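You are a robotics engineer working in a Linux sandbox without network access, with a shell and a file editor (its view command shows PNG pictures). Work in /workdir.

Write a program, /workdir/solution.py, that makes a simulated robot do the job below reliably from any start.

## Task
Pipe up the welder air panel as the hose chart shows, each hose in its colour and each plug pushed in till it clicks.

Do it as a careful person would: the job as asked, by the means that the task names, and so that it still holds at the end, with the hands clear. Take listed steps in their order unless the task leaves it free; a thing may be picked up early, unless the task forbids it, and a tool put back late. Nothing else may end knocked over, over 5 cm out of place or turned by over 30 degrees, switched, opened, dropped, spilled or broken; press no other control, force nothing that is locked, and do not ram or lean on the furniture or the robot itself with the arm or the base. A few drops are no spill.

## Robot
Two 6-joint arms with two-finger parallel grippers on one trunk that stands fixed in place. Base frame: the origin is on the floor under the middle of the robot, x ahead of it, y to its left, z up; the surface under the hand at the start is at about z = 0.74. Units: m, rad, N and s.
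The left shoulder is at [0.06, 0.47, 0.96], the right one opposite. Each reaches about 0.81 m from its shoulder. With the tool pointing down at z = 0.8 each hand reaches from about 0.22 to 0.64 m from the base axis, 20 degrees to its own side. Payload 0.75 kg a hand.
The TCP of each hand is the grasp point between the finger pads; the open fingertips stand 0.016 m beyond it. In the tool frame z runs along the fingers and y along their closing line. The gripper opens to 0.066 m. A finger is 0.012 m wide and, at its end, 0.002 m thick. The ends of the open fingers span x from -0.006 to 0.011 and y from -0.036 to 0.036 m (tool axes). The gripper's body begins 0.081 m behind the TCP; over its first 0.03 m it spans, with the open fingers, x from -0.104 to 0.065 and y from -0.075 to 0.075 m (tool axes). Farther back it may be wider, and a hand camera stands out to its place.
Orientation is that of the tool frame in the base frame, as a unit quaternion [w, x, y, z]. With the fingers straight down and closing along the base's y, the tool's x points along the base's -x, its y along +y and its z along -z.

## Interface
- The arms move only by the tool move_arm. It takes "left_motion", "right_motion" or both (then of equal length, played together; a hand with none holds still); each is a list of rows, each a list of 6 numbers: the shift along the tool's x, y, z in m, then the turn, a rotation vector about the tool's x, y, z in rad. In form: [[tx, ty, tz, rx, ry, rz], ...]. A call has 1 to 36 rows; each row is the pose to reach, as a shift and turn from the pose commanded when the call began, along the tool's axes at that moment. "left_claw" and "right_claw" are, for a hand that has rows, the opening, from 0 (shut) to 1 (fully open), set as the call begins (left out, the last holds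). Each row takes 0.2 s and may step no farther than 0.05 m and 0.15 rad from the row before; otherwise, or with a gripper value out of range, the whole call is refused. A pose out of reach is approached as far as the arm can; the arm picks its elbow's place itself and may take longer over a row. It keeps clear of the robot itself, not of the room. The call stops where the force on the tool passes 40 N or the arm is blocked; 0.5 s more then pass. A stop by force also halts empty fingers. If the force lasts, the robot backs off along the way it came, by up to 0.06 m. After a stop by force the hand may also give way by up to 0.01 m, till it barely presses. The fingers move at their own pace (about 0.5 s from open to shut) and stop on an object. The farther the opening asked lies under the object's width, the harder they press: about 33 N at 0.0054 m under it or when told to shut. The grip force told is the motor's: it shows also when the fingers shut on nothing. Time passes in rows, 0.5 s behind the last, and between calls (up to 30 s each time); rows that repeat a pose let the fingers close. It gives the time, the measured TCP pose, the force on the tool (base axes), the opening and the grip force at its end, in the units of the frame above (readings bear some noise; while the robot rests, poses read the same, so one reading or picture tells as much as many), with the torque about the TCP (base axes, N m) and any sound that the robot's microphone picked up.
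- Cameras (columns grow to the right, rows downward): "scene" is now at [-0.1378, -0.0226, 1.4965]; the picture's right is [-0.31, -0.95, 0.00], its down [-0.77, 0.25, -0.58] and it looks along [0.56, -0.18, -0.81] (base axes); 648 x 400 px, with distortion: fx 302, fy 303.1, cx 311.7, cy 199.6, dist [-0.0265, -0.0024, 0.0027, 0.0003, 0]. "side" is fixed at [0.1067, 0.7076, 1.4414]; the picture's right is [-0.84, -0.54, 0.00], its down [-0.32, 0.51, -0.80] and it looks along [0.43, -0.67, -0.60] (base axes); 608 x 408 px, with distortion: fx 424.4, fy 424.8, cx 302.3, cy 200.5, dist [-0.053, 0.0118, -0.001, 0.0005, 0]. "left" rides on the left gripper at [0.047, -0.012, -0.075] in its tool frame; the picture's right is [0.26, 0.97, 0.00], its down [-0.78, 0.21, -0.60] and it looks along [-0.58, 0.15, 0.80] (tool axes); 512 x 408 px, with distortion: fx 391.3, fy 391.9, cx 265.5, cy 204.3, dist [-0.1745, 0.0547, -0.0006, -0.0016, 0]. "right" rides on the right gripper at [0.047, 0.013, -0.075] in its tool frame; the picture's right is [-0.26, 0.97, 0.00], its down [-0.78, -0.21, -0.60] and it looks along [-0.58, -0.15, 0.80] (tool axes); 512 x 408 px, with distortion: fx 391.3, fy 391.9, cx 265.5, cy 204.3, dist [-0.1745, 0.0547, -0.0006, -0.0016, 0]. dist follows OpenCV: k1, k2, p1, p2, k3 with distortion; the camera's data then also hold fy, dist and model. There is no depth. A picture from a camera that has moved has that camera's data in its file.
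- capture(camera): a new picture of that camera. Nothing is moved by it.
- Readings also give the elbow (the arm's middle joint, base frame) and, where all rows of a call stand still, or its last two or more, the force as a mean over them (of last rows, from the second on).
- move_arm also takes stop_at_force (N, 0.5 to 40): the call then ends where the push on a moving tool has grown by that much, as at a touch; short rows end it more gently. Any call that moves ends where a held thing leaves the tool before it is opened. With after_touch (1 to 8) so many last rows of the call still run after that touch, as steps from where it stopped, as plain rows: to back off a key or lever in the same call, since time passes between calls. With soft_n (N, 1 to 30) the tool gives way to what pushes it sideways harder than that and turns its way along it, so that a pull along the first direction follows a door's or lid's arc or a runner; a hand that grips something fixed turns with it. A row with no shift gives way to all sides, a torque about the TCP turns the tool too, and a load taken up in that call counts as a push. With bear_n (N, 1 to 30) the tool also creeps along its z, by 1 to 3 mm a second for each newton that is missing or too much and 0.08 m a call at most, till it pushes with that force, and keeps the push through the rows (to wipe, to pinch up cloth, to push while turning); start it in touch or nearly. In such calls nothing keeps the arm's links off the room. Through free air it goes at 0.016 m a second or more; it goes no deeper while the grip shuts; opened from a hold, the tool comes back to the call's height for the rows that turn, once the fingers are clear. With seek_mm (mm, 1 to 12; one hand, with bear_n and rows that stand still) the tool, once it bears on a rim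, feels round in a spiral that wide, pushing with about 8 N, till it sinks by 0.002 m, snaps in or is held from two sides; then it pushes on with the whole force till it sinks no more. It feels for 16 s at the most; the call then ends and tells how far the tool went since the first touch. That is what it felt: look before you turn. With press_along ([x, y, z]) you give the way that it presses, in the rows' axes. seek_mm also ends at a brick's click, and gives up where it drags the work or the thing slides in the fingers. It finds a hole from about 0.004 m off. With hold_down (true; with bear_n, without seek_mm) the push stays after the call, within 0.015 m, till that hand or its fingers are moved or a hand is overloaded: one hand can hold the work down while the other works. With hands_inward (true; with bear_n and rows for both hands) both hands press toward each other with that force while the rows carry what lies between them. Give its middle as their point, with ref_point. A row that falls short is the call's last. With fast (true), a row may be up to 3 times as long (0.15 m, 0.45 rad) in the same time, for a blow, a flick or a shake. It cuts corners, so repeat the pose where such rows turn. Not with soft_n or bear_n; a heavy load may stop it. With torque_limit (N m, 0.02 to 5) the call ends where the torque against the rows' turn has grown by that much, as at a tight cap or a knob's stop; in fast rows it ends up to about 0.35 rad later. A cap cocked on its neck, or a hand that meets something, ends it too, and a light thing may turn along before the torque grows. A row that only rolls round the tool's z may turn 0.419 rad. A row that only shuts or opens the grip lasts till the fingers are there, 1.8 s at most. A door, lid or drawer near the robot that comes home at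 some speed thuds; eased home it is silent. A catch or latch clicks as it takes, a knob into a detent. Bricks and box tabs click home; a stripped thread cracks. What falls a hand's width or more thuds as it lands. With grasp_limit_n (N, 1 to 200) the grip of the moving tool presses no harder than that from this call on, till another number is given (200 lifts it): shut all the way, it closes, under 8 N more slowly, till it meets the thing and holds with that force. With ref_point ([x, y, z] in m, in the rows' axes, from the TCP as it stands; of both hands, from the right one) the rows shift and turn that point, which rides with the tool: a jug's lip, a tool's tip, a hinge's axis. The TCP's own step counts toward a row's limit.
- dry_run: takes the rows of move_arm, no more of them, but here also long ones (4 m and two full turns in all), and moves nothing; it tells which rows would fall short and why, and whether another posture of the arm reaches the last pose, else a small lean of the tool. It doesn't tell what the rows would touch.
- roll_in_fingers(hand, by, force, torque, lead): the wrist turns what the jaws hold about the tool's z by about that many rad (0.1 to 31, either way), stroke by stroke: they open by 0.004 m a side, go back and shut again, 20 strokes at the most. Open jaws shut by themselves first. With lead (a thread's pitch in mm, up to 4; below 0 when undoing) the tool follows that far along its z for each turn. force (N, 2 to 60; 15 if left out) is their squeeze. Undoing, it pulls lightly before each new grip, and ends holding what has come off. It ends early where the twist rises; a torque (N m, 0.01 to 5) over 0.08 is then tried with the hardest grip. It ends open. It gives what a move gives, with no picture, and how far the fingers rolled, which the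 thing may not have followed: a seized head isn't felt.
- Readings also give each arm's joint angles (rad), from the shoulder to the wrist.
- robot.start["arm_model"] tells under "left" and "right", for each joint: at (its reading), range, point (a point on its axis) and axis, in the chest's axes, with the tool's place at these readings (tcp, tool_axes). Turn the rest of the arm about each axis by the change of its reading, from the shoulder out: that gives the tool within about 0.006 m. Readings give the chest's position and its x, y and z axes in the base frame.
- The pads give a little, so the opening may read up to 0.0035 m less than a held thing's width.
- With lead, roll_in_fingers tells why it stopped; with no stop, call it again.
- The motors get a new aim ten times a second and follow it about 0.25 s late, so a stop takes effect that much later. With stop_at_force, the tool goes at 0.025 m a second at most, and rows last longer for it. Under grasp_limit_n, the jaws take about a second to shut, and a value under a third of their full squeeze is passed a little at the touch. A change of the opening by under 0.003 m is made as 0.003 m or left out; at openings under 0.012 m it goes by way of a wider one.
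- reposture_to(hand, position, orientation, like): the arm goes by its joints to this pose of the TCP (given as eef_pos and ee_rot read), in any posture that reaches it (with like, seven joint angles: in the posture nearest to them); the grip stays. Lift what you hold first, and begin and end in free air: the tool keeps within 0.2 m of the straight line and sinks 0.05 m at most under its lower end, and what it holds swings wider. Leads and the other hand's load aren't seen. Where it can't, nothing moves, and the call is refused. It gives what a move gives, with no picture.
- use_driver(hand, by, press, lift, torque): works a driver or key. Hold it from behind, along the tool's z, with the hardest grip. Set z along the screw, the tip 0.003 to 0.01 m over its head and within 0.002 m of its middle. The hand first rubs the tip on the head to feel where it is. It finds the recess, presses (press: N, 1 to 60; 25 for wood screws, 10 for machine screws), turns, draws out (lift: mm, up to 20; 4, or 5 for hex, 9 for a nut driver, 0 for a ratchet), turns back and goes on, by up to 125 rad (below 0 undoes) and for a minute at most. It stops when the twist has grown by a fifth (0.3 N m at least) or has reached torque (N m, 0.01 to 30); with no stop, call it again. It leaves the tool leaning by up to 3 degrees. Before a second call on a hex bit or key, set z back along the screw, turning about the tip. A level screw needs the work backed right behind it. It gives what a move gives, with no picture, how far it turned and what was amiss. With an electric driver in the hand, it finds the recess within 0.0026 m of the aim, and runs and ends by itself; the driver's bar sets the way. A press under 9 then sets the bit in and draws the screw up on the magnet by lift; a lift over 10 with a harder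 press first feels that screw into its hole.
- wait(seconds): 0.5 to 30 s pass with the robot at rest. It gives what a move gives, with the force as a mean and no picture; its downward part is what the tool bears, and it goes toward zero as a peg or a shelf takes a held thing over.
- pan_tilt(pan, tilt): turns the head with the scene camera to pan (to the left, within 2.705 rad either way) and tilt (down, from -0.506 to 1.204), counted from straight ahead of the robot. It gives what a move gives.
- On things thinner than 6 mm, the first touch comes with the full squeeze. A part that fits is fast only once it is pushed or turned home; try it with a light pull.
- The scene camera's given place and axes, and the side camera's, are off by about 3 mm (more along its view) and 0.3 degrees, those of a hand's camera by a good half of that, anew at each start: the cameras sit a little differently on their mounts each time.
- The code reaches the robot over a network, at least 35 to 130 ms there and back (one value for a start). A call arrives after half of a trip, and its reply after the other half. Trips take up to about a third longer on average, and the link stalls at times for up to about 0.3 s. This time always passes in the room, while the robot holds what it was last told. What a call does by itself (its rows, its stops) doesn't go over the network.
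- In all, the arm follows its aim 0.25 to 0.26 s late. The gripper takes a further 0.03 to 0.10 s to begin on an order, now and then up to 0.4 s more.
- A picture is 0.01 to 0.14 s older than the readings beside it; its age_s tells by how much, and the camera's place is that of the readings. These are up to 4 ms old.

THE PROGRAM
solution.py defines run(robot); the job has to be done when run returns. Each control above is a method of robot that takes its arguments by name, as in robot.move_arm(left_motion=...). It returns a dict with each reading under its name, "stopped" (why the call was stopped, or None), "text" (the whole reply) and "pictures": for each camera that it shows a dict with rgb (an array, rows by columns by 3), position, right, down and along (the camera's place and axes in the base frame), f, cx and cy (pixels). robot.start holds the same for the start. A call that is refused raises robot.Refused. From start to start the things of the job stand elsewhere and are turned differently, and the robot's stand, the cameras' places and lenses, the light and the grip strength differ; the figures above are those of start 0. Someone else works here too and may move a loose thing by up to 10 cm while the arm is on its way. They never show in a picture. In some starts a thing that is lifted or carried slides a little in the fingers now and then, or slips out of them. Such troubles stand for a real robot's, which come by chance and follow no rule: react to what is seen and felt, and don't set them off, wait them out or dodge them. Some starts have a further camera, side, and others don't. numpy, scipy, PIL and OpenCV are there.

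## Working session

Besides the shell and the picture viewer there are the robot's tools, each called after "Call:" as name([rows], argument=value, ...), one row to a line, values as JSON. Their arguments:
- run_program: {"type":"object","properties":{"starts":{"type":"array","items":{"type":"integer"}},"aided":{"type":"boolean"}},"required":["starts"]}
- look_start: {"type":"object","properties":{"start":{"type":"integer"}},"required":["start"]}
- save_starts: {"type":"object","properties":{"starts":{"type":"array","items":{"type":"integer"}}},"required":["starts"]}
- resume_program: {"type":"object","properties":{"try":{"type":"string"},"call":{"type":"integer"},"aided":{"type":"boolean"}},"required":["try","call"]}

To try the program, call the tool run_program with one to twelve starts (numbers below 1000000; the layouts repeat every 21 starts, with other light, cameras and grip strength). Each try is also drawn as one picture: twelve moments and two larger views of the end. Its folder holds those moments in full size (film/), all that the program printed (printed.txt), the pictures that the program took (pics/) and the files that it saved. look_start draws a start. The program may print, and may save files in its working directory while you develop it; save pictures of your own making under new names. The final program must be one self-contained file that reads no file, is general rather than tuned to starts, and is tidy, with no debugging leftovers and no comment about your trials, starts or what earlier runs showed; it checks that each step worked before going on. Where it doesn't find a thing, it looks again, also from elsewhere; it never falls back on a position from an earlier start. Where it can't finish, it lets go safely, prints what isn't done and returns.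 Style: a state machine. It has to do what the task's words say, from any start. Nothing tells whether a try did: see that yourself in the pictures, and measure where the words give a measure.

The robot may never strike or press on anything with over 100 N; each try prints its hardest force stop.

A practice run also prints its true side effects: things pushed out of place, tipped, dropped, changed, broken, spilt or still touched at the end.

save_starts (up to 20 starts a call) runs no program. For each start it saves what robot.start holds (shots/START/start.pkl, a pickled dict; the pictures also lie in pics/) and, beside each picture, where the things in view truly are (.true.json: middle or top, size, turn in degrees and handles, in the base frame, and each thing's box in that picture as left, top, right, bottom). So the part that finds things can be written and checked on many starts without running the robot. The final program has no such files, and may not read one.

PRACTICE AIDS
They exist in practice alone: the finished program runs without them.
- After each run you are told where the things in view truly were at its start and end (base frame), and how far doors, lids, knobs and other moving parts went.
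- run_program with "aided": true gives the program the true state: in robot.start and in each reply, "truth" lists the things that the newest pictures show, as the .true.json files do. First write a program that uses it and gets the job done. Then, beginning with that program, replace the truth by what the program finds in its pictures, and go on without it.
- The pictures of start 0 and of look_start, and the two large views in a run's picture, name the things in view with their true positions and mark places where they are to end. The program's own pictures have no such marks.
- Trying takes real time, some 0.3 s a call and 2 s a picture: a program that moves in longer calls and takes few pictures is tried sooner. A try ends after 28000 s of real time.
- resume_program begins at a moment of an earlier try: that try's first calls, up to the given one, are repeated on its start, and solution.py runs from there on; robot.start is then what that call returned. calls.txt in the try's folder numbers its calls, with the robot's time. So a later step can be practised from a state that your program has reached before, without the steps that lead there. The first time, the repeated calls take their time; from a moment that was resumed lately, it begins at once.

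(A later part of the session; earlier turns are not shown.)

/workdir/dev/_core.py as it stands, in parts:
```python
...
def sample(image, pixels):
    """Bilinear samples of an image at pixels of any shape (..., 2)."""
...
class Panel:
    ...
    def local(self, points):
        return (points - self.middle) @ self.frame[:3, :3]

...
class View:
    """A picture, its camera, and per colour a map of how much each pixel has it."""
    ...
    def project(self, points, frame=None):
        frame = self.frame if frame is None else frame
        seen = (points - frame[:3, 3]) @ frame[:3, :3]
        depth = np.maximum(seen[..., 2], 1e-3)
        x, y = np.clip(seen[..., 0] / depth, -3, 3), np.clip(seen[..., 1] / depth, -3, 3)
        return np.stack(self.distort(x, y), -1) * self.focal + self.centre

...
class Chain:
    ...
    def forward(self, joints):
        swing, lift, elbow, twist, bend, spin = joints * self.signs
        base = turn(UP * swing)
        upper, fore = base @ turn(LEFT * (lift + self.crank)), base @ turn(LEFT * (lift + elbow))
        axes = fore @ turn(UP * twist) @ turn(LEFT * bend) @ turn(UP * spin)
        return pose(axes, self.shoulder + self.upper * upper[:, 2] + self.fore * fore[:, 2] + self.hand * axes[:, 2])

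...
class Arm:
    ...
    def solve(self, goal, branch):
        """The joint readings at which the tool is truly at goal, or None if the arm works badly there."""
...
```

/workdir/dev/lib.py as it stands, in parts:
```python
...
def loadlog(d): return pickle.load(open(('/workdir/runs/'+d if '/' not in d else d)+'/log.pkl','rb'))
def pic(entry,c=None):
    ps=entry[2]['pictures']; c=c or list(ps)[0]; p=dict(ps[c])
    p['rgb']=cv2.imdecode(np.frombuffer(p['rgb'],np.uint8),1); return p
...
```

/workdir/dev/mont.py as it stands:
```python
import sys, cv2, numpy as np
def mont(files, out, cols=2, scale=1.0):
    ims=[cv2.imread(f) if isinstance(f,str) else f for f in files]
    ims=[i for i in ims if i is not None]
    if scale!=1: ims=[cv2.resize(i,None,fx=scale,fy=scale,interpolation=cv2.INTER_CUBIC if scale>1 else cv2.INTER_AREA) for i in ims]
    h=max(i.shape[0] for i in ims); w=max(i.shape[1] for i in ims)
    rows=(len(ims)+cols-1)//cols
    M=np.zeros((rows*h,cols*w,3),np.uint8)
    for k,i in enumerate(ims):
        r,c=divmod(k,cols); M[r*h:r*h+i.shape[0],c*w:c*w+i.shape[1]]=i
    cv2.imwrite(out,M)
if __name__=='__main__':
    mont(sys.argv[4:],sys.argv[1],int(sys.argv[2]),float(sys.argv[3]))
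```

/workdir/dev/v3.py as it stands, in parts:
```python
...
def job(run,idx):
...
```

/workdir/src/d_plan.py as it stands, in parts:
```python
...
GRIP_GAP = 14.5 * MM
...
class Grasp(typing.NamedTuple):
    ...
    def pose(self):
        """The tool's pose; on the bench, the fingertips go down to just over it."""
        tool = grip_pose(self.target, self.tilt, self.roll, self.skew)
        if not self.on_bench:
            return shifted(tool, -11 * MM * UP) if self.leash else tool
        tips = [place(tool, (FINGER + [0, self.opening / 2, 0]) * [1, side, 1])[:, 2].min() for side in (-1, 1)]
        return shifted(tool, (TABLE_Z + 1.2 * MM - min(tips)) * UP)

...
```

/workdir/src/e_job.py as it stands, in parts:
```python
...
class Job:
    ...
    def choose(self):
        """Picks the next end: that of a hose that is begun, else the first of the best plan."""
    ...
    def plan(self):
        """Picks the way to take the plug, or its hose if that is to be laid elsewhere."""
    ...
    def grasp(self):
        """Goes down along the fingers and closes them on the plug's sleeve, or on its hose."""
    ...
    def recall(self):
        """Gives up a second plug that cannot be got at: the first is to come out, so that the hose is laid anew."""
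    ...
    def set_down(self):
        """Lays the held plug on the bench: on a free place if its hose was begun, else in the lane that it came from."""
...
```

```bash
cd /workdir/dev && cat lib.py | head -40; cat c3.py | head -40; ls ../runs/019_start88/pics | grep scene
```

```text
import sys,glob,pickle,time,json
sys.path.insert(0,'/workdir/dev')
import importlib.util
open('/workdir/dev/_core.py','w').write(''.join(open(f).read() for f in sorted(glob.glob('/workdir/src/[a-z]_*.py'))))
from _core import *
from mont import mont
np.set_printoptions(precision=4,suppress=True,linewidth=170)
def loadlog(d): return pickle.load(open(('/workdir/runs/'+d if '/' not in d else d)+'/log.pkl','rb'))
def pic(entry,c=None):
    ps=entry[2]['pictures']; c=c or list(ps)[0]; p=dict(ps[c])
    p['rgb']=cv2.imdecode(np.frombuffer(p['rgb'],np.uint8),1); return p
class Fake:
    def __init__(s,start): s.start=start
def bgr(view): return np.ascontiguousarray((view.rgb[...,::-1]*255).astype(np.uint8))
def draw(im,view,plug,k=1,text=None):
    pts,_,c=outline(plug,view.eye); pts=place(pose(upright(plug.axis),plug.seam),pts)
    for u,cc in zip(view.project(pts),c): cv2.circle(im,tuple(np.round(((u+.5)*k-.5)*8).astype(int)),8,(255,0,255) if cc else (255,255,0),-1,cv2.LINE_AA,3)
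    cv2.putText(im,text or '%.2f'%plug.score,tuple((view.project(plug.seam)*k+[15,0]).astype(int)),0,0.5,(0,0,255),1)
def tplugs(truth):
    out=[]
    for t in truth:
        if 'plug' in t['name']:
            a=heading(np.radians(t['yaw']+90),np.radians(90-t['tilt'])); out.append(Plug(t['name'].split()[0],np.array(t['centre'])-0.001*a,a))
    return out
def views(run):
    V=pickle.load(open('/workdir/runs/%s/views.pkl'%run,'rb'))
    class D(dict):
        def __getitem__(s,i):
            import copy; v=copy.copy(dict.__getitem__(s,i)); v.rgb=v.rgb.astype(np.float32)/255; v.smooth=cv2.GaussianBlur(v.rgb,(0,0),0.6); v.open=v.open.astype(np.float32); v.maps={}; return v
    return D(V)
def crop(view,centre,half=(70,95),k=3):
    c=np.round(centre).astype(int); im=(np.clip(view.rgb[...,::-1]*1.3,0,1)**0.75*255).astype(np.uint8)
    im=cv2.copyMakeBorder(im,200,200,200,200,0)[c[1]+200-half[1]:c[1]+200+half[1],c[0]+200-half[0]:c[0]+200+half[0]]
    im=cv2.resize(im,None,fx=k,fy=k,interpolation=cv2.INTER_CUBIC); o=c-np.array(half)
    def dot(us,col,r=8):
        for u in np.reshape(us,(-1,2)): cv2.circle(im,tuple(np.round(((u-o+.5)*k-.5)*8).astype(int).tolist()),r,col,-1,cv2.LINE_AA,3)
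    return im,dot

def overlay(v,p,half=(60,85),k=3,text=''):
    im,dot=crop(v,v.project(p.at(-0.004)),half,k); pts,_,cc=outline(p,v.eye); u=v.project(place(pose(upright(p.axis),p.seam),pts)); vis=v.visible(u)
from lib import *
# c3.py cols run:idx ... : best top-down picture (of the last high views) before a GRASP idx, with the end's plug marked
import re
ims=[]
for a in sys.argv[2:]:
    run,i=a.split(':'); i=int(i); run=run if '_' in run else '018_start'+run; V=views(run)
    line=[l for l in open('/workdir/runs/%s/trace.txt'%run) if l.startswith('GRASP') and '#%d '%i in l][0]
    m=re.search(r'at \[(\S+) (\S+) (\S+)\]/(\S+)/',line); loc=np.array([float(m.group(k)) for k in (1,2,3)])/1000
    best=None
    for j in [j for j in sorted(V) if j<i and V[j]['frame'][2,3]>0.92 and V[j]['held'] is None][-3:]:
        if i-j>10: continue
        v,panel,d=getview(run,j,False)
        xs=np.arange(0.02,-0.26,-0.001); ys=loc[1]+np.arange(0.16,-0.16,-0.001)
        P=place(panel.frame,np.stack(np.broadcast_arrays(xs[:,None],ys[None],-0.044),-1)); u=v.project(P)
        ok=(u>=0).all(-1)&(u<v.size).all(-1); sc=v.visible(u)[20:200,70:250].mean()
        if best is None or sc>best[0]: best=sc,(np.clip(sample(v.rgb,u)[...,::-1]*1.15,0,1)**0.85*255*ok[...,None]).astype(np.uint8).copy()
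    im=best[1]; cv2.circle(im,(160,int(20-loc[0]*1000)),3,(255,0,255),-1); cv2.putText(im,a+' '+line.split()[1],(5,270),0,0.55,(255,0,255),2); ims.append(im)
c=int(sys.argv[1])
while len(ims)%c: ims.append(ims[0]*0)
cv2.imwrite('/workdir/pics/a.png',np.vstack([np.hstack(ims[k:k+c]) for k in range(0,len(ims),c)])); print(len(ims))
000_scene.json
000_scene.png
005_scene.json
005_scene.png
382_scene.json
382_scene.png
```

```bash
cd /workdir/dev && cat > b1.py <<'E'
from lib import *
ims=[]
for s in sys.argv[1:]:
    log=loadlog('019_start'+s); e=[e for e in log if e[0]=='capture' and e[1].get('camera')=='scene'][-1]
    v=View(pic(e)); xs=np.arange(0.9,0.1,-0.003); ys=np.arange(0.95,-0.95,-0.003)
    P=np.stack(np.broadcast_arrays(xs[:,None],ys[None],0.74),-1); u=v.project(P)
    im=(np.clip(sample(v.rgb,u)[...,::-1],0,1)*255).astype(np.uint8).copy()
    for y in (-0.8,-0.7,-0.6,0.6,0.7,0.8): c=int((0.95-y)/0.003); cv2.line(im,(c,150),(c,260),(255,0,255),1)
    for x in (0.2,): r=int((0.9-x)/0.003); cv2.line(im,(0,r),(640,r),(255,0,255),1)
    ims.append(im)
cv2.imwrite('../pics/a.png',np.vstack([np.hstack(ims[k:k+2]) for k in range(0,len(ims),2)]))
E
python b1.py 80 81 88 85
```

```text
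(no output)
```

View /workdir/pics/a.png

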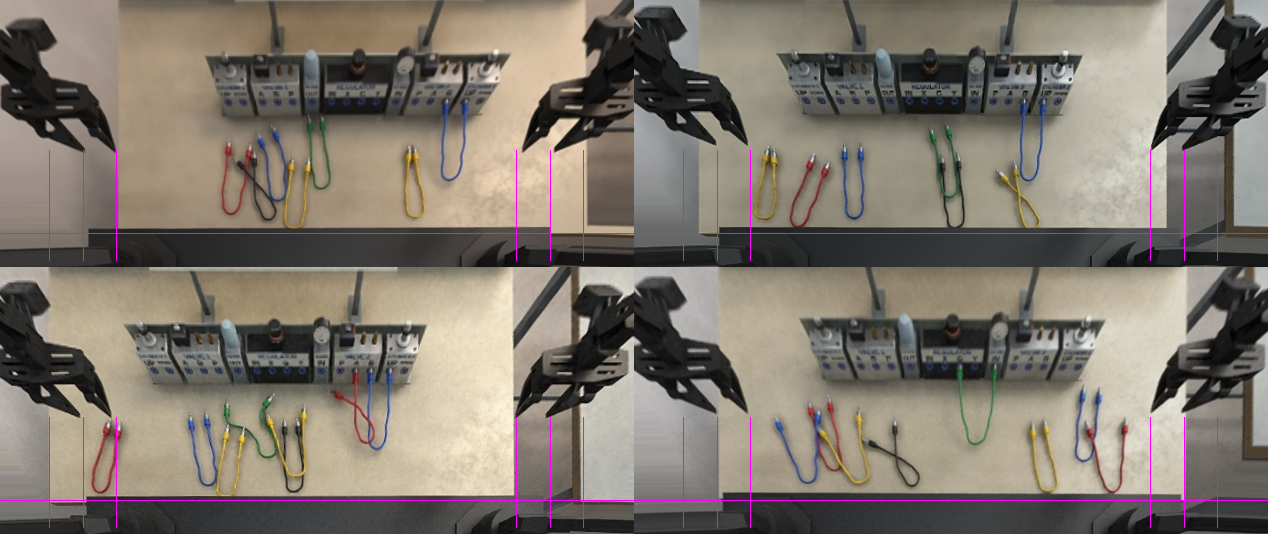

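```bash
cd /workdir && cat src/a_base.py src/b_panel.py src/b_sheet.py
```

```text
"""Pipes up the welder air panel as its hose chart shows.

The head camera finds the panel and reads the chart. The hand cameras find the plugs, and the
blue rings of the ports serve to calibrate each arm's joint readings while it works.
"""
import contextlib
import enum
import functools
import itertools
import typing

import cv2
import numpy as np
from scipy import ndimage
from scipy.linalg import block_diag
from scipy.optimize import linear_sum_assignment
from scipy.spatial.distance import cdist
from scipy.spatial.transform import Rotation

MM = 0.001
AHEAD, LEFT, UP = np.eye(3)
HANDS = ("left", "right")
COLOURS = ("red", "blue", "yellow", "green", "black")

# The bench and the panel's make: ports per block from left to right, and their spacing.
TABLE_Z = 0.74
BLOCKS = (2, 3, 1, 4, 1, 3, 2)
PORT_PITCH, BLOCK_PITCH, PORT_HEIGHT = 42 * MM, 54 * MM, 50 * MM
RING_RADIUS, RING_INSIDE = 10.5 * MM, 6.05 * MM
PANEL_TOP = 0.14

# A plug, along its axis from the seam between the coloured sleeve and the steel barrel.
PLUG_RADIUS = 8 * MM
BOOT_END, SLEEVE_END, BARREL_END, TIP = -26 * MM, -18 * MM, 12 * MM, 28 * MM
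REST_Z, SEATED_DEPTH = TABLE_Z + PLUG_RADIUS, TIP - BARREL_END

# A hose's length from seam to seam, its radius, and the step in which it is traced.
HOSE_LENGTH, HOSE_RADIUS, HOSE_STEP = 0.4, 3 * MM, 6 * MM

# The hull of one finger in tool axes, with y counted outward from its pad.
FINGER = MM * np.array([[7, 0, 17], [7, 1.5, 17], [-3, 0, 16.5], [-22, 5, -50], [-22, 30, -50],
                        [20, 30, -50], [15, 3, -50]])
FULL_OPENING = 66 * MM

# How many setbacks it takes until a plug is given up, and how many seconds until the whole job is.
PATIENCE, TIME_ALLOWED = 22, 3600


class Trouble(Exception):
    """A step did not work out."""


# ---------------------------------------------------------------- geometry

def unit(v):
    return v / np.maximum(np.linalg.norm(v, axis=-1, keepdims=True), 1e-12)


def turn(vector):
    return cv2.Rodrigues(np.array(vector, float))[0]


def turn_vector(matrix):
    return Rotation.from_matrix(matrix).as_rotvec()


def pose(rotation=np.eye(3), position=(0, 0, 0)):
    result = np.eye(4)
    result[:3, :3], result[:3, 3] = rotation, position
    return result


def place(frame, points):
    return np.asarray(points, float) @ frame[:3, :3].T + frame[:3, 3]


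def shifted(frame, shift):
    return pose(frame[:3, :3], frame[:3, 3] + shift)


def between(first, second, share):
    spin = turn_vector(first[:3, :3].T @ second[:3, :3])
    return pose(first[:3, :3] @ turn(spin * share), first[:3, 3] + share * (second - first)[:3, 3])


def heading(yaw, pitch=0.0):
    yaw, pitch = np.broadcast_arrays(yaw, pitch)
    return np.stack([np.cos(yaw) * np.cos(pitch), np.sin(yaw) * np.cos(pitch), np.sin(pitch)], -1)


def upright(axis):
    """The axes (forward, left, up) of a thing that points along axis."""
    left = unit(np.cross(UP, axis))
    return np.column_stack([axis, left, np.cross(axis, left)])


def sample(image, pixels):
    """Bilinear samples of an image at pixels of any shape (..., 2)."""
    flat = pixels.reshape(-1, 2).astype(np.float32)
    count = len(flat)
    grid = np.resize(flat, (count // 512 + 1, 512, 2))
    values = cv2.remap(image, grid, None, cv2.INTER_LINEAR, borderMode=cv2.BORDER_REPLICATE)
    return values.reshape((-1,) + image.shape[2:])[:count].reshape(pixels.shape[:-1] + image.shape[2:])


class Plug:
    """Where a plug is: its seam and the way that it points."""

    def __init__(self, colour, seam, axis, score=0.0):
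        self.colour, self.seam, self.axis, self.score = colour, np.array(seam), unit(np.array(axis)), score

    def at(self, along):
        return self.seam + along * self.axis

    def axes(self):
        """Its axes (forward, left, up), with left as near to y as can be."""
        up = unit(np.cross(self.axis, [0, 1, 0]))
        return np.column_stack([self.axis, np.cross(up, self.axis), up])

    def moved(self, frame):
        return Plug(self.colour, place(frame, self.seam), frame[:3, :3] @ self.axis, self.score)

    def hulls(self):
        """Corners of three convex bodies that make it up: the nipple, the body and the boot."""
        angles = np.arange(8) * np.pi / 4
        circle = np.column_stack([np.cos(angles), np.sin(angles)]) @ upright(self.axis)[:, 1:].T
        parts = ((BARREL_END, TIP, 3.5 * MM), (SLEEVE_END, BARREL_END, 8.5 * MM), (-45 * MM, SLEEVE_END, 5 * MM))
        return [np.vstack([self.at(first) + radius * circle, self.at(last) + radius * circle])
                for first, last, radius in parts]


class Panel:
    """The row of ports; its frame has x into the ports, y to the left and z up."""

    STEPS = [step for size in BLOCKS for step in [BLOCK_PITCH] + [PORT_PITCH] * (size - 1)]
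    SIDEWAYS = np.cumsum(STEPS).mean() - np.cumsum(STEPS)

    def __init__(self, x, y, yaw, z):
        self.frame = pose(turn(UP * yaw), (x, y, z))
        self.inward, self.left = self.frame[:3, 0], self.frame[:3, 1]
        self.middle = self.frame[:3, 3]
        self.ports = self.middle + self.SIDEWAYS[:, None] * self.left

    def local(self, points):
        return (points - self.middle) @ self.frame[:3, :3]

    def depth(self, plug, port):
        """How deep the plug's tip is in this port; below 0 if it is anywhere else."""
        depth, *beside = self.local(plug.at(TIP)) - self.local(self.ports[port])
        return depth if np.hypot(*beside) < 5 * MM else -np.inf

    def seated(self, colour, port):
        """The plug as it sits when it is home in this port."""
        return Plug(colour, self.ports[port] - BARREL_END * self.inward, self.inward)


# ---------------------------------------------------------------- pictures

class View:
    """A picture, its camera, and per colour a map of how much each pixel has it."""

    def __init__(self, picture):
        self.rgb = np.asarray(picture["rgb"], np.float32) / 255
        self.smooth = cv2.GaussianBlur(self.rgb, (0, 0), 0.6)
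        axes = np.column_stack([picture["right"], picture["down"], picture["along"]])
        self.frame = pose(Rotation.from_matrix(axes).as_matrix(), picture["position"])
        self.focal = np.array([picture["f"], picture.get("fy", picture["f"])], float)
        self.centre = np.array([picture["cx"], picture["cy"]], float)
        self.lens = np.array(picture.get("dist", np.zeros(5)), float)
        self.size = np.array(self.rgb.shape[1::-1])
        self.open = np.ones(self.rgb.shape[:2], np.float32)
        self.open[[0, 1, -2, -1]] = self.open[:, [0, 1, -2, -1]] = 0
        self.maps = {}

    @property
    def eye(self):
        return self.frame[:3, 3]

    def distort(self, x, y):
        k1, k2, p1, p2, k3 = self.lens
        r2 = np.minimum(x * x + y * y, 2.0)
        scale = 1 + r2 * (k1 + r2 * (k2 + r2 * k3))
        return (x * scale + 2 * p1 * x * y + p2 * (r2 + 2 * x * x),
                y * scale + p1 * (r2 + 2 * y * y) + 2 * p2 * x * y)

    def project(self, points, frame=None):
        frame = self.frame if frame is None else frame
        seen = (points - frame[:3, 3]) @ frame[:3, :3]
        depth = np.maximum(seen[..., 2], 1e-3)
        x, y = np.clip(seen[..., 0] / depth, -3, 3), np.clip(seen[..., 1] / depth, -3, 3)
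        return np.stack(self.distort(x, y), -1) * self.focal + self.centre

    def rays(self, pixels):
        wanted = (np.asarray(pixels, float) - self.centre) / self.focal
        ideal = wanted.copy()
        for _ in range(8):
            ideal += wanted - np.stack(self.distort(ideal[..., 0], ideal[..., 1]), -1)
        return unit(np.concatenate([ideal, np.ones_like(ideal[..., :1])], -1)) @ self.frame[:3, :3].T

    def on_plane(self, pixels, point, normal):
        rays = self.rays(pixels)
        return self.eye + rays * (((point - self.eye) @ normal) / (rays @ normal))[..., None]

    def visible(self, pixels):
        return sample(self.open, pixels) > 0.99

    def hide(self, points, margin):
        """Blanks out the convex body with these corners, grown by margin pixels."""
        pairs = np.array(list(itertools.combinations(points, 2)))
        edges = pairs[:, :1] + np.linspace(0, 1, 9)[:, None] * (pairs[:, 1:] - pairs[:, :1])
        hull = cv2.convexHull(self.project(edges.reshape(-1, 3)).astype(np.int32))
        cv2.fillConvexPoly(self.open, hull, 0)
        cv2.polylines(self.open, [hull], True, 0, 2 * margin + 1)

    def colour(self, name):
        """From 0 to 1, how surely each pixel has this hose colour."""
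        if name not in self.maps:
            self.maps[name] = np.clip(self.blackness() if name == "black" else self.tint(name), 0, 1).astype(np.float32)
        return self.maps[name]

    def tint(self, name):
        red, green, blue = np.moveaxis(self.smooth, -1, 0)
        lead, low, high = {"red": (red - np.maximum(green, blue), 0.22, 0.52),
                           "blue": (blue - np.maximum(red, green), 0.12, 0.38),
                           "green": (green - np.maximum(red, blue), 0.08, 0.32),
                           "yellow": (np.minimum(red, green) - blue, 0.22, 0.43)}[name]
        return (lead / (self.smooth.max(-1) + 0.03) - low) / (high - low)

    def blackness(self):
        """Dark and grey, unlike a shadow, which has the bench's hue; thin highlights are smoothed over."""
        level = self.smooth.mean(-1)
        hue = self.smooth / (level[..., None] + 0.03)
        hue -= hue.mean(-1, keepdims=True)
        grey = np.median(hue[level < np.percentile(level, 12)], axis=0)
        tinge = np.linalg.norm(cv2.GaussianBlur(hue, (0, 0), 1.0) - grey, axis=-1)
        width = 1 + 2 * int(1.5 * MM * self.focal[0] / max(self.eye[2] - TABLE_Z, 0.1))
        level = cv2.morphologyEx(level, cv2.MORPH_OPEN, cv2.getStructuringElement(cv2.MORPH_ELLIPSE, (width, width)))
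        return (1 - level / np.percentile(level, 88) - 2 * np.maximum(tinge - 0.03, 0)) / 0.9


# ---------------------------------------------------------------- the panel

def find_panel(view):
    """The panel's (x, y, yaw, z) from its row of blue rings in a head picture, or None."""
    blue = (view.rgb[..., 2] - view.rgb[..., :2].mean(2)) / (view.rgb.mean(2) + 0.1)
    xs, ys = np.arange(0.3, 0.85, 2 * MM), np.arange(-0.7, 0.7, 2 * MM)
    z = TABLE_Z + PORT_HEIGHT
    plane = np.stack(np.broadcast_arrays(xs[:, None], ys[None], z), -1)
    flat = sample(np.minimum(blue, 0.5), view.project(plane))
    spots = ndimage.gaussian_filter(flat, 3) - ndimage.gaussian_filter(flat, 8)

    def rings(x, y, yaw):
        x, y, yaw = (np.asarray(value)[..., None] for value in (x, y, yaw))
        cells = np.stack([y + np.cos(yaw) * Panel.SIDEWAYS - ys[0], x - np.sin(yaw) * Panel.SIDEWAYS - xs[0]], -1)
        return sample(spots, cells / (2 * MM))

    best, spans = np.array([0.56, 0.0, 0.0]), np.array([0.16, 0.24, 0.3])
    for counts, cap in (((55, 81, 41), 0.04), ((9, 9, 9), 0.2), ((9, 9, 9), 0.2)):
        grid = np.meshgrid(*[middle + span * np.linspace(-1, 1, n) for middle, span, n in zip(best, spans, counts)])
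        score = np.minimum(rings(*grid), cap).sum(-1)
        best = np.array([values.flat[score.argmax()] for values in grid])
        spans = 3 * spans / counts
    return np.append(best, z) if np.sum(rings(*best) > 0.02) >= 13 else None


def spot_rings(view, panel):
    """Blue rings on the panel's face, as (sideways, upward) from its middle."""
    across = panel.local(view.eye)[1] + np.arange(-0.3, 0.3, MM)
    rise = np.arange(-0.06, 0.06, MM)
    pixels = view.project(panel.middle + across[None, :, None] * panel.left + rise[:, None, None] * UP)
    seen = view.visible(pixels).astype(np.float32)
    blue = sample(view.colour("blue"), pixels) * seen
    radius = np.hypot(*np.mgrid[-16:17, -16:17])
    parts = [(radius > 6.5) & (radius < 9.5), radius < 4.5, (radius > 12) & (radius < 15)]
    kernels = [part.astype(np.float32) / part.sum() for part in parts]
    band, hole, outside = (cv2.filter2D(blue, -1, kernel) / np.maximum(cv2.filter2D(seen, -1, kernel), least)
                           for kernel, least in zip(kernels, (0.6, 0.3, 0.4)))
    score = band - hole - 2 * outside
    rows, columns = np.nonzero((score == ndimage.maximum_filter(score, 21)) & (score > 0.45))
    return np.column_stack([across[columns], rise[rows]])


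def measure_ring(view, panel, centre):
    """Fits circles to the outer and inner rim of the ring near centre.

    Gives the ring's middle as (column, row, log of its distance) with the covariance of that, or None.
    """
    angles = np.linspace(0, 2 * np.pi, 48, endpoint=False)
    around = np.column_stack([np.cos(angles), np.sin(angles)])
    face = panel.frame[:3, 1:3].T
    radii = np.arange(2, 15, 0.2) * MM
    pixels = view.project(centre + radii[None, :, None] * (around @ face)[:, None])
    rgb = sample(view.rgb, pixels)
    slope = ndimage.gaussian_filter1d(rgb[..., 2] - rgb[..., :2].mean(-1), 2, axis=1, order=1)
    share = sample(view.colour("blue"), pixels)
    spokes = np.arange(len(angles))
    points, wanted = [], []
    for radius, sign in ((RING_RADIUS, -1), (RING_INSIDE, 1)):
        rise = sign * slope * (np.roll(share, -6 * sign, 1) > 0.4) * (np.roll(share, 6 * sign, 1) < 0.4)
        rim = (rise * (np.abs(radii - radius) < 3 * MM))[:, 4:-4].argmax(1) + 4
        near = np.maximum(rise[spokes[:, None], rim[:, None] + np.arange(-3, 4)], 0) ** 2
        found = (near[:, 3] > 0) & view.visible(pixels[spokes, rim])
        reach = radii[rim] + 0.2 * MM * (near @ np.arange(-3, 4)) / (near.sum(1) + 1e-12)
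        points += list((around * reach[:, None])[found])
        wanted += [radius] * found.sum()
    if len(points) < 24:
        return None
    points, wanted = np.array(points), np.array(wanted)

    middles = np.mgrid[-12:13, -12:13].reshape(2, -1).T * 0.25 * MM
    misses = np.linalg.norm(points[None] - middles[:, None], axis=2) - wanted
    circle = np.append(middles[np.minimum(np.abs(misses), 0.6 * MM).sum(1).argmin()], RING_RADIUS)
    pixel = np.linalg.norm(centre - view.eye) / view.focal[0]
    for limit in (0.8 * MM, 0.5 * MM, 0.3 * MM):
        miss = np.linalg.norm(points - circle[:2], axis=1) - wanted * circle[2] / RING_RADIUS
        good = np.abs(miss) < limit + 0.5 * pixel
        if good.sum() < 24 or np.sum(good & (wanted == RING_RADIUS)) < 12:
            return None
        slopes = np.column_stack([unit(points - circle[:2]), wanted / RING_RADIUS])[good]
        spread = np.linalg.inv(slopes.T @ slopes + np.diag([0, 0, 1.0]) + 1e-6 * np.eye(3))
        circle += spread @ (slopes.T @ miss[good] + [0, 0, RING_RADIUS - circle[2]])

    def reading(values):
        middle = centre + values[:2] @ face
        return np.append(view.project(middle), np.log(np.linalg.norm(middle - view.eye) * RING_RADIUS / values[2]))

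    change = jacobian(reading, circle)
    floor = np.diag([0.4, 0.4, 0.01 + 0.3 * pixel / RING_RADIUS]) ** 2
    return reading(circle), change @ spread @ change.T * pixel ** 2 + floor


def jacobian(function, values, step=1e-5):
    base = function(values)
    return np.column_stack([(function(values + step * axis) - base) / step for axis in np.eye(len(values))])


# ---------------------------------------------------------------- the chart

# How much of the red, green and blue light each ink takes away.
INKS = unit(np.array([[39, 65, 65], [70, 60, 38], [27, 40, 88], [66, 46, 59], [58, 58, 58]]))


def read_chart(view, panel):
    """The hoses that the chart behind the panel shows, as (colour, (port, port)), or None.

    The chart draws the ports as a row of dots in the panel's order, and each hose as a bracket under two of them.
    """
    rows, columns = np.mgrid[-80:100, -200:201]
    sheet = np.array([0.16, 0, 0.255]) - 2 * MM * (rows[..., None] * heading(0, 1.2) + columns[..., None] * LEFT)
    rgb = sample(view.rgb, view.project(place(panel.frame, sheet)))
    paper = cv2.GaussianBlur(cv2.morphologyEx(rgb, cv2.MORPH_CLOSE, np.ones((15, 15))), (0, 0), 4)
    ink = np.clip(1 - rgb / (paper + 0.01), 0, 1)
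    dark = ink.max(-1)

    stems = ndimage.uniform_filter1d(dark, 14, axis=0, origin=-7)
    blots = ndimage.uniform_filter(ink.min(-1), 5)
    trials = np.array(list(itertools.product(np.arange(170, 231), np.arange(0.62, 0.86, 0.004))))
    dots = (trials[:, :1] - trials[:, 1:] * Panel.SIDEWAYS / (2 * MM) + 0.5).astype(int)
    gaps = (dots[:, 1:] + dots[:, :-1]) // 2
    scores = np.array([(blots[row] + stems[row + 5])[dots].mean(1) - (blots[row] + stems[row + 5])[gaps].mean(1)
                       for row in range(120)])
    top, best = np.unravel_index(scores.argmax(), scores.shape)
    dots = dots[best]

    tints = np.array([ink[top + 8:top + 20, dot - 2:dot + 3].mean((0, 1)) for dot in dots])
    colours = (tints @ INKS.T).argmax(1)
    lines = ndimage.maximum_filter(dark, 3)

    def bracket(pair):
        """How clearly the two dots are joined, by the weakest stretch of the best bracket."""
        first, last = dots[list(pair)]
        strokes = [np.concatenate([lines[top:row, first], lines[row, first:last], lines[top:row, last]])
                   for row in range(top + 15, top + 60)]
        return max(np.percentile(stroke, 4) for stroke in strokes) / lines[top + 8:top + 20, [first, last]].mean()

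    def pairings(ports):
        if not ports:
            yield []
        for other in ports[1:]:
            yield from ([(ports[0], other)] + rest for rest in pairings([port for port in ports[1:] if port != other]))

    hoses = []
    for index, colour in enumerate(COLOURS):
        ports = np.nonzero(colours == index)[0].tolist()
        if len(ports) % 2 or len(ports) > 8:
            return None
        clearness, pairs = max((min(map(bracket, pairs), default=1), pairs) for pairs in pairings(ports))
        if clearness < 0.45:
            return None
        hoses += [(colour, pair) for pair in pairs]
    return hoses
```

```bash
cd /workdir && cat src/b_plug.py
```

```text
# ---------------------------------------------------------------- the plugs

def probe_table():
    """Points on and beside a plug as (along, lean, spread, sideways, part).

    A point lies at along + lean * c + spread * |c| on the axis, c being the cotangent of the
    angle between the axis and the line of sight.
    """
    rows = []
    for side in (-6, -3, 0, 3, 6):
        height = np.sqrt(64 - side ** 2)
        rows += [(-17.5 * (1 - f), height * f, -height * (1 - f), side, 0) for f in (0.1, 0.37, 0.63, 0.9)]
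        rows += [(along, height, 0, side, 1) for along in (2, 5.5, 9)]
    for sign in (-1, 1):
        rows += [(along, 0, 0, 10 * sign, 2) for along in (-16, -11, -6, -1)]
        rows += [(along, 0, -3, 7.3 * sign, 3) for along in (-20.5, -24)]
        rows += [(along, 0, -3, 1.2 * sign, 4) for along in (-22, -26, -30)]
    rows = np.array(rows)
    return rows[:, :4].T * MM, rows[:, 4] == np.arange(5)[:, None]


PROBES, PROBE_PARTS = probe_table()

# A plug's radius along its axis, its rims as (along, radius, way out, kind, degrees between points),
# and the stations at which its flanks are sought.
PROFILE = MM * np.array([[-34, -26.1, -26, -18.1, -18, -17, 11.5, 12, 12.1, 20, 22, 25, 27, 28],
                         [3, 3, 3.6, 5, 7, 8, 8, 7.6, 2.8, 2.8, 3.2, 3.1, 2.2, 0]])
RIMS = ((0, 8, 1, "seam", 9), (-17.4, 7.7, -1, "coloured", 10), (11.8, 7.8, 1, "steel", 12),
        (-18, 5.05, 1, "crease", 18), (-26, 3.5, 1, "crease", 24))
FLANKS = np.array([-30, -27.5, -24.5, -22, -19.5, -15, -12.5, -10, -7.5, -5, -2.5, 2, 4.5, 7, 9.5, 15, 22.5])


def plug_score(view, colour, seams, axes):
    """For each pose, how well the picture shows a plug there: 1 is a perfect match."""
    sight = unit(seams - view.eye)
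    cosine = np.clip((sight * axes).sum(-1, keepdims=True), -0.95, 0.95)
    cot = cosine / np.sqrt(1 - cosine ** 2)
    along = PROBES[0] + PROBES[1] * cot + PROBES[2] * np.abs(cot)
    sideways = unit(np.cross(sight, axes))
    pixels = view.project(seams[:, None] + along[..., None] * axes[:, None] + PROBES[3][:, None] * sideways[:, None])
    seen = view.visible(pixels).astype(np.float32)
    values = sample(view.colour(colour), pixels)
    if colour == "black":
        sleeve = np.maximum(np.median(values[:, PROBE_PARTS[0]], axis=1, keepdims=True), 0.68)
        values = np.clip((values - sleeve + 0.22) / 0.18, 0, 1)
    unseen = np.array([0.4, 0.6, 0.2, 0.2, 0.7], np.float32)
    share = ((values * seen) @ PROBE_PARTS.T + ((1 - seen) @ PROBE_PARTS.T) * unseen) / PROBE_PARTS.sum(1)
    return share @ [1.0, -0.6, -0.6, -0.25, 0.3] - 0.3


def climb(view, colour, build, values, spans, rounds=4):
    """Searches the parameters of build(values) -> (seams, axes) for the best plug_score."""
    draws = np.random.default_rng(0).uniform(-1, 1, (rounds, 300, len(values)))
    draws[:, 0] = 0
    for k in range(rounds):
        trials = values + draws[k] * spans * 0.55 ** k
        scores = plug_score(view, colour, *build(trials))
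        values = trials[scores.argmax()]
    seams, axes = build(values[None])
    return Plug(colour, seams[0], axes[0], scores.max())


def pierces(starts, ways, sign):
    """Whether rays in a plug's own axes meet its body, ahead of their starts (sign 1) or behind (-1)."""
    steps = sign * np.arange(1, 50) * MM
    points = starts[:, None] + steps[:, None] * ways[:, None]
    radii = np.interp(points[..., 0], *PROFILE, left=0, right=0)
    return (np.hypot(points[..., 1], points[..., 2]) < radii - 0.15 * MM).any(1)


def outline(plug, eye):
    """The edges of a plug that the eye sees.

    Gives points in the plug's own axes, the way across the edge at each, and whether its colour ends there.
    """
    eye = (eye - plug.seam) @ upright(plug.axis)
    forward, near = np.array([1.0, 0, 0]), unit(eye * [0, 1, 1])
    sideways = np.cross(forward, near)
    rows = []
    for along, radius, way, kind, step in RIMS:
        angles = np.radians(np.arange(-180, 180, step))[:, None]
        radial = np.cos(angles) * near + np.sin(angles) * sideways
        points = MM * (along * forward + radius * radial)
        across = unit(np.cross(np.cross(forward, radial), points - eye))
        across *= way * np.sign(across[:, :1])
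        rows += [(point, out, kind) for point, out in zip(points, across) if abs(out[0]) > 0.15]
    for along in FLANKS * MM:
        radius = np.interp(along, *PROFILE)
        cosine = min(radius / np.hypot(*eye[1:]), 1)
        for sign in (-1, 1):
            out = cosine * near + sign * np.sqrt(1 - cosine ** 2) * sideways
            rows.append((along * forward + radius * out, out, "coloured" if along < 0 else "steel"))
    ball = (TIP - 3 * MM) * forward
    ahead = unit(np.cross(sideways, ball - eye))
    for angle in np.radians(np.arange(-75, 76, 15)):
        out = np.cos(angle) * ahead * np.sign(ahead[0]) + np.sin(angle) * sideways
        rows.append((ball + 3 * MM * out, out, "steel"))
    points, across, kinds = (np.array(column) for column in zip(*rows))
    beside = points + 0.5 * MM * across * np.isin(kinds, ("coloured", "steel"))[:, None]
    sight = unit(points - eye)
    free = ~pierces(beside, sight, 1) | np.isin(kinds, ("seam", "crease"))
    kept = free & ~pierces(beside, sight, -1)
    return points[kept], across[kept], np.isin(kinds[kept], ("coloured", "seam"))


def fit_plug(view, plug, axes, middle, slack, reaches=(2.5, 1.8, 1.2, 0.8)):
    """Fits a plug's outline to the picture's edges; its score tells the share of them that is found.

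    The plug is expected at middle, pointing along the first of axes; slack tells how far off it may
    be along the three axes and in its turn about the second and third.
    """
    def build(values):
        return Plug(plug.colour, middle + axes @ values[:3], axes @ heading(values[4], values[3]))

    local = axes.T @ plug.axis
    values = np.append(axes.T @ (plug.seam - middle), [np.arcsin(local[2]), np.arctan2(local[1], local[0])])
    pixel = np.linalg.norm(plug.seam - view.eye) / view.focal[0]
    for reach in reaches:
        now = build(values)
        body, across, coloured = outline(now, view.eye)
        frame = pose(upright(now.axis), now.seam)
        starts = view.project(place(frame, body))
        normals = unit(view.project(place(frame, body + MM * across)) - starts)
        span = reach * MM / pixel + 1
        steps = np.arange(-span - 2, span + 2.01, 0.5)
        pixels = starts[:, None] + steps[:, None] * normals[:, None]
        rgb = ndimage.gaussian_filter1d(sample(view.smooth, pixels), 1.4, axis=1, order=1)
        strength = np.linalg.norm(rgb, axis=2)
        share = sample(view.colour(plug.colour), pixels)
        drop = np.clip(np.roll(share, 4, 1) - np.roll(share, -4, 1), 0, 0.5) * 2
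        strength[coloured] *= (0.1 + drop)[coloured]
        best = (strength * np.exp(-0.5 * (steps / span) ** 2))[:, 4:-4].argmax(1) + 4
        rows = np.arange(len(body))
        peak = strength[rows[:, None], best[:, None] + np.arange(-2, 3)] ** 2
        offsets = steps[best] + 0.5 * (peak @ np.arange(-2, 3)) / (peak.sum(1) + 1e-12)
        seen = view.visible(starts) & view.visible(starts + 3 * normals)
        weights = seen * np.minimum(strength[rows, best] / np.where(coloured, 0.02, 0.012), 1)

        def misses(trial):
            moved = build(trial)
            spin = turn(np.cross(now.axis, moved.axis)) @ frame[:3, :3]
            return ((view.project(moved.seam + body @ spin.T) - starts) * normals).sum(1) - offsets

        slopes, first = jacobian(misses, values), values
        for _ in range(6):
            miss = slopes @ (values - first) - offsets
            trust = weights / (1 + (miss / (0.5 + 0.2 * reach * MM / pixel)) ** 2) ** 2
            pull = 1 / np.array(slack) ** 2 / (1 + (values / slack / 2) ** 2)
            values = values - np.linalg.solve((slopes.T * trust) @ slopes + np.diag(pull),
                                              slopes.T @ (trust * miss) + pull * values)
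    plug = build(values)
    plug.score = np.sum(np.sqrt(weights) / (1 + (miss / (0.8 + 0.15 * MM / pixel)) ** 4)) / max(seen.sum(), 30)
    return plug


def fit_held(view, expected):
    """The plug between the fingers, in tool axes; expected is about where it should be."""
    guess, axes = expected.moved(view.tool), view.tool[:3, :3] @ expected.axes()
    starts = [guess]
    for pitch in np.radians(np.arange(-27, 28, 9)):
        def build(trials):
            return guess.seam + trials @ axes.T, np.tile(axes @ heading(0, pitch), (len(trials), 1))

        starts.append(climb(view, expected.colour, build, np.zeros(3), [10 * MM, 3 * MM, 6 * MM]))
    for _ in range(3):
        fits = [fit_plug(view, start, axes, guess.seam, [5 * MM, 1.5 * MM, 3 * MM, 0.15, 0.02]) for start in starts]
        best = max(fits, key=lambda plug: plug.score - 0.15 * np.linalg.norm(plug.axis - guess.axis))
        if best.score > 0.76:
            break
        sight = unit(best.seam - view.eye)
        starts = [best] + [Plug(best.colour, best.seam + depth * MM * sight, turn(pitch * axes[:, 1]) @ best.axis)
                           for depth in (-8, -3, 3, 8) for pitch in (-0.1, 0, 0.1)]
    return best.moved(np.linalg.inv(view.tool))


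def sleeve_spots(view, colour, panel):
    """Points over the bench that are well inside a patch of this colour, as the middle of a sleeve is."""
    inside = cv2.morphologyEx((view.colour(colour) > 0.5).astype(np.uint8), cv2.MORPH_CLOSE, np.ones((3, 3), np.uint8))
    depth = cv2.distanceTransform(inside, cv2.DIST_L2, 5) * view.open
    grid = np.mgrid[-0.42:-0.005:4 * MM, -0.76:0.76:4 * MM, -PORT_HEIGHT:0].reshape(3, -1).T
    spots = place(panel.frame, grid + PLUG_RADIUS * UP)
    distances = np.linalg.norm(spots - view.eye, axis=1)
    thickness = sample(depth, view.project(spots)) * distances / view.focal[0]
    return spots[(thickness > 3.5 * MM) & (distances < 0.6)]


def fit_lying(view, plug):
    """Fits a plug that is expected to lie on the bench about here; its score is for edges and colours together."""
    middle = np.append(plug.seam[:2], REST_Z)
    plug = fit_plug(view, plug, upright(unit(plug.axis * [1, 1, 0])), middle, [0.02, 0.02, 1.5 * MM, 0.06, 0.3])
    plug.score = 0.65 * plug.score + 0.35 * plug_score(view, plug.colour, plug.seam[None], plug.axis[None])[0]
    return plug


def refit(view, plug):
    """The best fit close to a guess."""
    shifts = MM * np.array([(0, 0, 0), (-4, 0, 0), (4, 0, 0), (0, -3, 0), (0, 3, 0), (-3, 0, 4), (3, 0, 4)])
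    fits = [fit_lying(view, plug.moved(pose(position=shift))) for shift in shifts @ upright(plug.axis).T]
    return max(fits, key=lambda fit: fit.score)


def guess_plugs(view, colour, panel):
    """Rough poses of plugs on the bench, from the patches of their colour."""
    spots, yaws = sleeve_spots(view, colour, panel), np.radians(np.arange(0, 360, 15))
    if len(spots) == 0:
        return
    scores = np.array([plug_score(view, colour, spots - SLEEVE_END / 2 * axis, axis[None]) for axis in heading(yaws)])
    for _ in range(14):
        way, best = np.unravel_index(scores.argmax(), scores.shape)
        if scores[way, best] < 0.15:
            return
        ground, ray = spots[best], unit(spots[best] - view.eye)
        scores[np.ix_(np.cos(yaws - yaws[way]) > 0, np.linalg.norm(spots - ground, axis=1) < 13 * MM)] = 0

        def build(trials):
            axes = heading(trials[:, 3], trials[:, 4])
            middles = ground + np.outer(trials[:, 2] / ray[2], ray) + trials[:, :2] @ np.eye(3)[:2]
            return middles - SLEEVE_END / 2 * axes, axes

        for spans in ([4 * MM, 4 * MM, 0, 0.25, 0], [4 * MM, 4 * MM, 9 * MM, 0.25, 0.2]):
            yield climb(view, colour, build, np.array([0, 0, 0, yaws[way], 0]), spans)


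def distinct(plugs, likeness):
    """The plugs, best first, without those that lie in the place of a better one and point at least this much alike."""
    kept = []
    for plug in sorted(plugs, key=lambda plug: -plug.score):
        if all(np.linalg.norm(plug.at(-9 * MM) - other.at(-9 * MM)) > 13 * MM or plug.axis @ other.axis < likeness
               for other in kept):
            kept.append(plug)
    return kept


def find_plugs(view, colour, panel, hints=()):
    """The loose plugs of this colour that the picture shows, the surest first; hints are where some were before.

    A plug counts for more, the better a hose is seen to run from its boot.
    """
    plugs = [fit_lying(view, guess) for guess in guess_plugs(view, colour, panel) if guess.score > 0.25]
    plugs += [refit(view, hint) for hint in hints if view.visible(view.project(hint.seam))]
    plugs = distinct([plug for plug in plugs if plug.score > 0.42], 0.5)
    plugs = [refit(view, plug) if plug.score < 0.72 else plug for plug in plugs]
    for plug in plugs:
        strand = trace_hose([view], plug, 0.048)
        plug.score += np.clip(np.mean((strand[:, 4] - 0.45) * view.visible(view.project(strand[:, :3]))) / 2, -0.1, 0.08)
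    return [plug for plug in distinct(plugs, -1) if plug.score > (0.6 if colour == "black" else 0.55)
            and panel.local(np.array([plug.at(TIP), plug.at(-0.04)]))[:, 0].max() < 14 * MM]


def find_in_port(view, colour, panel, port):
    """The plug of this colour that sticks in a port, however deep, or None."""
    home, axes = panel.seated(colour, port), panel.frame[:3, :3]
    if not view.visible(view.project(home.seam)):
        return None

    def build(trials):
        return home.seam + trials @ axes.T, np.tile(home.axis, (len(trials), 1))

    guess = climb(view, colour, build, np.array([-4 * MM, 0, 0]), [9 * MM, 4 * MM, 2 * MM])
    plug = max((fit_plug(view, start, axes, home.seam, [0.01, 3 * MM, 1.5 * MM, 0.03, 0.03]) for start in (guess, home)),
               key=lambda fit: fit.score)
    depth, sideways, rise = (plug.seam - home.seam) @ axes
    plausible = -SEATED_DEPTH < depth < 4 * MM and np.hypot(sideways, rise) < 3.5 * MM
    tinted = colour == "black" or plug_score(view, colour, plug.seam[None], plug.axis[None])[0] > 0.25
    return plug if plausible and tinted and plug.score > 0.5 else None


def ridge(views, colour, points, yaws):
    """How well the pictures show a hose that runs through each of these points with its heading."""
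    offsets = np.array([0, 1.5, -1.5, 6.5, -6.5])[:, None, None] * MM * heading(yaws + np.pi / 2)
    total, count = 0.0015, 0.01
    for view in views:
        pixels = view.project(points + offsets)
        shades, seen = sample(view.colour(colour), pixels), view.visible(pixels[0])
        total, count = total + seen * (shades[:3].mean(0) - 0.4 * shades[3:].sum(0)), count + seen
    return total / count


def trace_hose(views, plug, length):
    """Follows the hose this far from a plug's boot, over the bench or sagging from a port.

    Gives a row for each step: the point, the heading toward the plug, and how well the hose shows there.
    """
    start, floor = plug.at(BOOT_END), TABLE_Z + HOSE_RADIUS
    rise = start[2] - floor
    reach, climbs = 0.2 if rise > 0.027 else 0.04, (0, -2, 2) if len(views) > 1 else (0,)
    bends, climbs = np.array(list(itertools.product((0, -0.06, 0.06, -0.14, 0.14, -0.24, 0.24, -0.36, 0.36), climbs))).T
    sags = np.diff(rise * np.maximum(1 - (np.arange(length / HOSE_STEP + 0.5) * HOSE_STEP / reach) ** 2, 0))
    paths, scores = np.array([[[*start, np.arctan2(plug.axis[1], plug.axis[0]), 1]]]), np.zeros(1)
    for sag, stiffness in zip(sags, np.interp(np.arange(len(sags)) * HOSE_STEP, (0.1, 0.14), (9, 2))):
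        yaws = (paths[:, -1, 3, None] + bends).ravel()
        points = np.repeat(paths[:, -1, :3], len(bends), axis=0) - HOSE_STEP * heading(yaws)
        points[:, 2] = np.maximum(points[:, 2] + sag + np.tile(climbs * MM, len(paths)), floor)
        shown = ridge(views, plug.colour, points, yaws)
        trials = (scores[:, None] - stiffness * bends ** 2 - 0.04 * climbs ** 2).ravel() + shown
        order = np.argsort(-trials)
        cells = np.round(np.column_stack([points[order] / [2 * MM, 2 * MM, 4 * MM], yaws[order] / 0.1]))
        kept = order[np.sort(np.unique(cells, axis=0, return_index=True)[1])[:300]]
        rows = np.column_stack([points, yaws, shown])[kept]
        paths, scores = np.concatenate([paths[kept // len(bends)], rows[:, None]], axis=1), trials[kept]
    return paths[0, 1:]


def find_strands(views, panel, centre, colours):
    """Spots low over the bench around centre at which all pictures that show them have a hose of one of these colours."""
    grid = np.mgrid[-0.14:0.06:4 * MM, -0.1:0.1:4 * MM, HOSE_RADIUS:0.018:5 * MM].reshape(3, -1).T
    spots = grid + np.append(centre[:2], TABLE_Z)
    shown, agreed = np.zeros(len(spots), bool), {colour: np.ones(len(spots), bool) for colour in colours}
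    for view in views:
        pixels = view.project(spots)
        behind = view.eye + (spots - view.eye) * (view.eye[2] - TABLE_Z) / np.maximum(view.eye[2] - spots[:, 2:], MM)
        seen = view.visible(pixels) & (panel.local(behind)[:, 0] < -8 * MM)
        shown |= seen
        tinted = np.max([view.colour(colour) for colour in COLOURS if colour != "black"], axis=0)
        shadows = ndimage.maximum_filter(tinted, int(14 * MM * view.focal[0] / np.linalg.norm(view.eye - centre)))
        for colour in colours:
            shade = view.colour(colour) - (0.06 + shadows if colour == "black" else 0)
            agreed[colour] &= ~seen | (sample(ndimage.maximum_filter(shade, 3), pixels) > 0.6)
    return spots[shown & (sum(agreed.values()) > 0)]
```

```bash
cd /workdir/dev && cat v3.py; sed -n 40,80p lib.py
```

```text
from v1 import *
import _core
CH=[('blue',(0,3)),('red',(1,2)),('yellow',(4,7)),('black',(5,6)),('green',(8,10)),('yellow',(9,11)),('red',(12,15)),('blue',(13,14))]
def job(run,idx):
    vs,panel,d,plug=case(run,idx); L=loadlog(run); st=dict(L[0][2]); st['pictures']={h:pic(L[0],h) for h in HANDS}
    j=Job(Fake(st)); j.calibration=Calibration(d['panel']); j.calibration.state=d['state']
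    for a in j.arms: a.calibration=j.calibration
    for c,ports in CH:
        a,b=(End(c,p,panel) for p in ports); a.partner,b.partner=b,a; j.ends+=[a,b]
    for e in j.ends:
        if (e.colour,e.port) in d['seated']: e.seated=True; e.lost=False; e.plug=panel.seated(e.colour,e.port)
        elif (e.colour,e.port)==d['end']: j.end=e; e.see(plug); e.looks=3
        else: e.plug=lying(panel,e.colour,-0.14,Panel.SIDEWAYS[min(e.port,e.partner.port)]*1.3+0.024*(e.port<e.partner.port)); e.lost=False
    j.views=vs[:-1][-6:]; return j,vs[-1]
if __name__=='__main__':
  for a in sys.argv[1:]:
    run,i=a.split(':'); j,near=job(run if '_' in run else '018_start'+run,int(i)); t=time.time()
    print(a,j.plan(),'%.1f'%j.way.cost,end=' '); j.recall(); j.choose(); e=j.end; e.looks=3; print(e,j.plan(),end=' '); p=j.way; P=j.panel
    arm=j.arm=p.arm; arm.read=arm.chain.forward(arm.solve(p.pose(),p.branch)); arm.branch=p.branch
    arm.travel=arm.feel=arm.grip=lambda *a,**k:None; arm.gap=GRIP_GAP; st=j.grasp()
    path=relay_path(arm,P,j.step.goal,j.step.landing,0)
    print(st,'%s b%d tilt %.2f roll %.2f cost %.1f'%(arm.hand[0],p.branch,p.tilt,p.roll,p.cost),'lane %.0f'%(1000*P.local(j.step.goal.seam)[1]),['%.1f'%strain(arm,[g],arm.branch) for g in path],'%.0fs'%(time.time()-t))
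    im,dot=crop(v,v.project(p.at(-0.004)),half,k); pts,_,cc=outline(p,v.eye); u=v.project(place(pose(upright(p.axis),p.seam),pts)); vis=v.visible(u)
    dot(u[vis&cc],(255,0,255),10); dot(u[vis&~cc],(255,255,0),10); dot(u[~vis],(0,0,255),6); cv2.putText(im,text,(3,16),0,0.55,(0,255,255),2); return im

def views(run):
    return pickle.load(open('/workdir/runs/%s/views.pkl'%run,'rb'))
_LOGS={}
def getview(run,i,hide=True):
    if run not in _LOGS: _LOGS[run]=(loadlog(run),views(run))
    L,V=_LOGS[run]; d=V[i]; v=View(pic(L[i])); v.frame,v.tool,v.rings=d['frame'],d['tool'],[]; panel=Panel(*d['panel'])
    for side in (-1,1): v.hide(place(v.tool,(FINGER+[0,d['gap']/2,0])*[1,side,1]),4)
    if hide:
        for c,p in d['seated']:
            for corners in panel.seated(c,p).hulls(): v.hide(corners,1)
    return v,panel,d
def noted(run,colour=None):
    import re
    out=[]; i=None
    for l in open('/workdir/runs/%s/trace.txt'%run):
        m=re.match(r'\s+#(\d+) look',l)
        if m: i=int(m.group(1))
        m=re.match(r'\s+(\*?)(\d+) (\w+) \[(\S+) (\S+) (\S+)\]/(\S+)/(\S+) s(\S+)',l)
        if m and colour in (None,m.group(3)): out.append((i,m.group(3),np.array([float(m.group(k)) for k in (4,5,6)]),float(m.group(7)),float(m.group(8)),float(m.group(9))))
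    return out
def asplug(panel,c,loc,yaw,pitch): return Plug(c,place(panel.frame,loc*MM-[0,0,PORT_HEIGHT]),heading(np.radians(yaw),np.radians(pitch)))
```

```bash
cd /workdir/dev && cat > v6.py <<'E'
from v3 import *
for a in sys.argv[1:]:
    run,i=a.split(':'); j,near=job(run if '_' in run else '018_start'+run,int(i)); t=time.time()
    print(a,j.plan(),'%.1f'%j.way.cost,end=' '); B=j.end; j.recall(); j.choose(); e=j.end; e.looks=3; print(e,j.plan(),end=' '); p=j.way; P=j.panel
    arm=j.arm=p.arm; arm.read=arm.chain.forward(arm.solve(p.pose(),p.branch)); arm.branch=p.branch
    arm.travel=arm.feel=arm.grip=arm.move=lambda *a,**k:None; arm.gap=GRIP_GAP; st=j.grasp(); e.recalled=False
    j.set_down(); print(st,'cost %.1f'%p.cost,'B',(1000*P.local(B.plug.seam)).round(),'rest',(1000*P.local(e.plug.seam)).round(),end=' ')
    for x in j.ends:
        if not x.seated and x not in (e,B): x.setbacks=99
    j.choose(); print(j.end,j.step.port,(1000*P.local(j.step.goal.seam)).round(),'%.0fs'%(time.time()-t))
E
for s in 67 75; do python tr.py 018_start$s | grep -E ' c(1[3-9]|[2-9][0-9])\.' | head -3 | cut -c1-110; done
```

```text
blue0 t=419 #241 l b-1 0.85 r0.12 k0.2 o26 c14.3 at [-37 194 8]/-14/-5 s0.94 entry [32 -22] g0.0
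blue0 t=449 #256 l 0.00 o17 c21.2 at [-29 211 8]/-24/3 s0.67 leash 115 g4.4
blue0 t=486 #279 l 0.25 k-0.2 o26 c18.2 at [-128 285 8]/142/1 s0.62 entry [32 42] g0.0
blue14 t=1193 #739 r b-1 0.85 r0.06 o21 c30.1 at [-25 -252 7]/-20/1 s0.93 entry [70 0] g5.9
```

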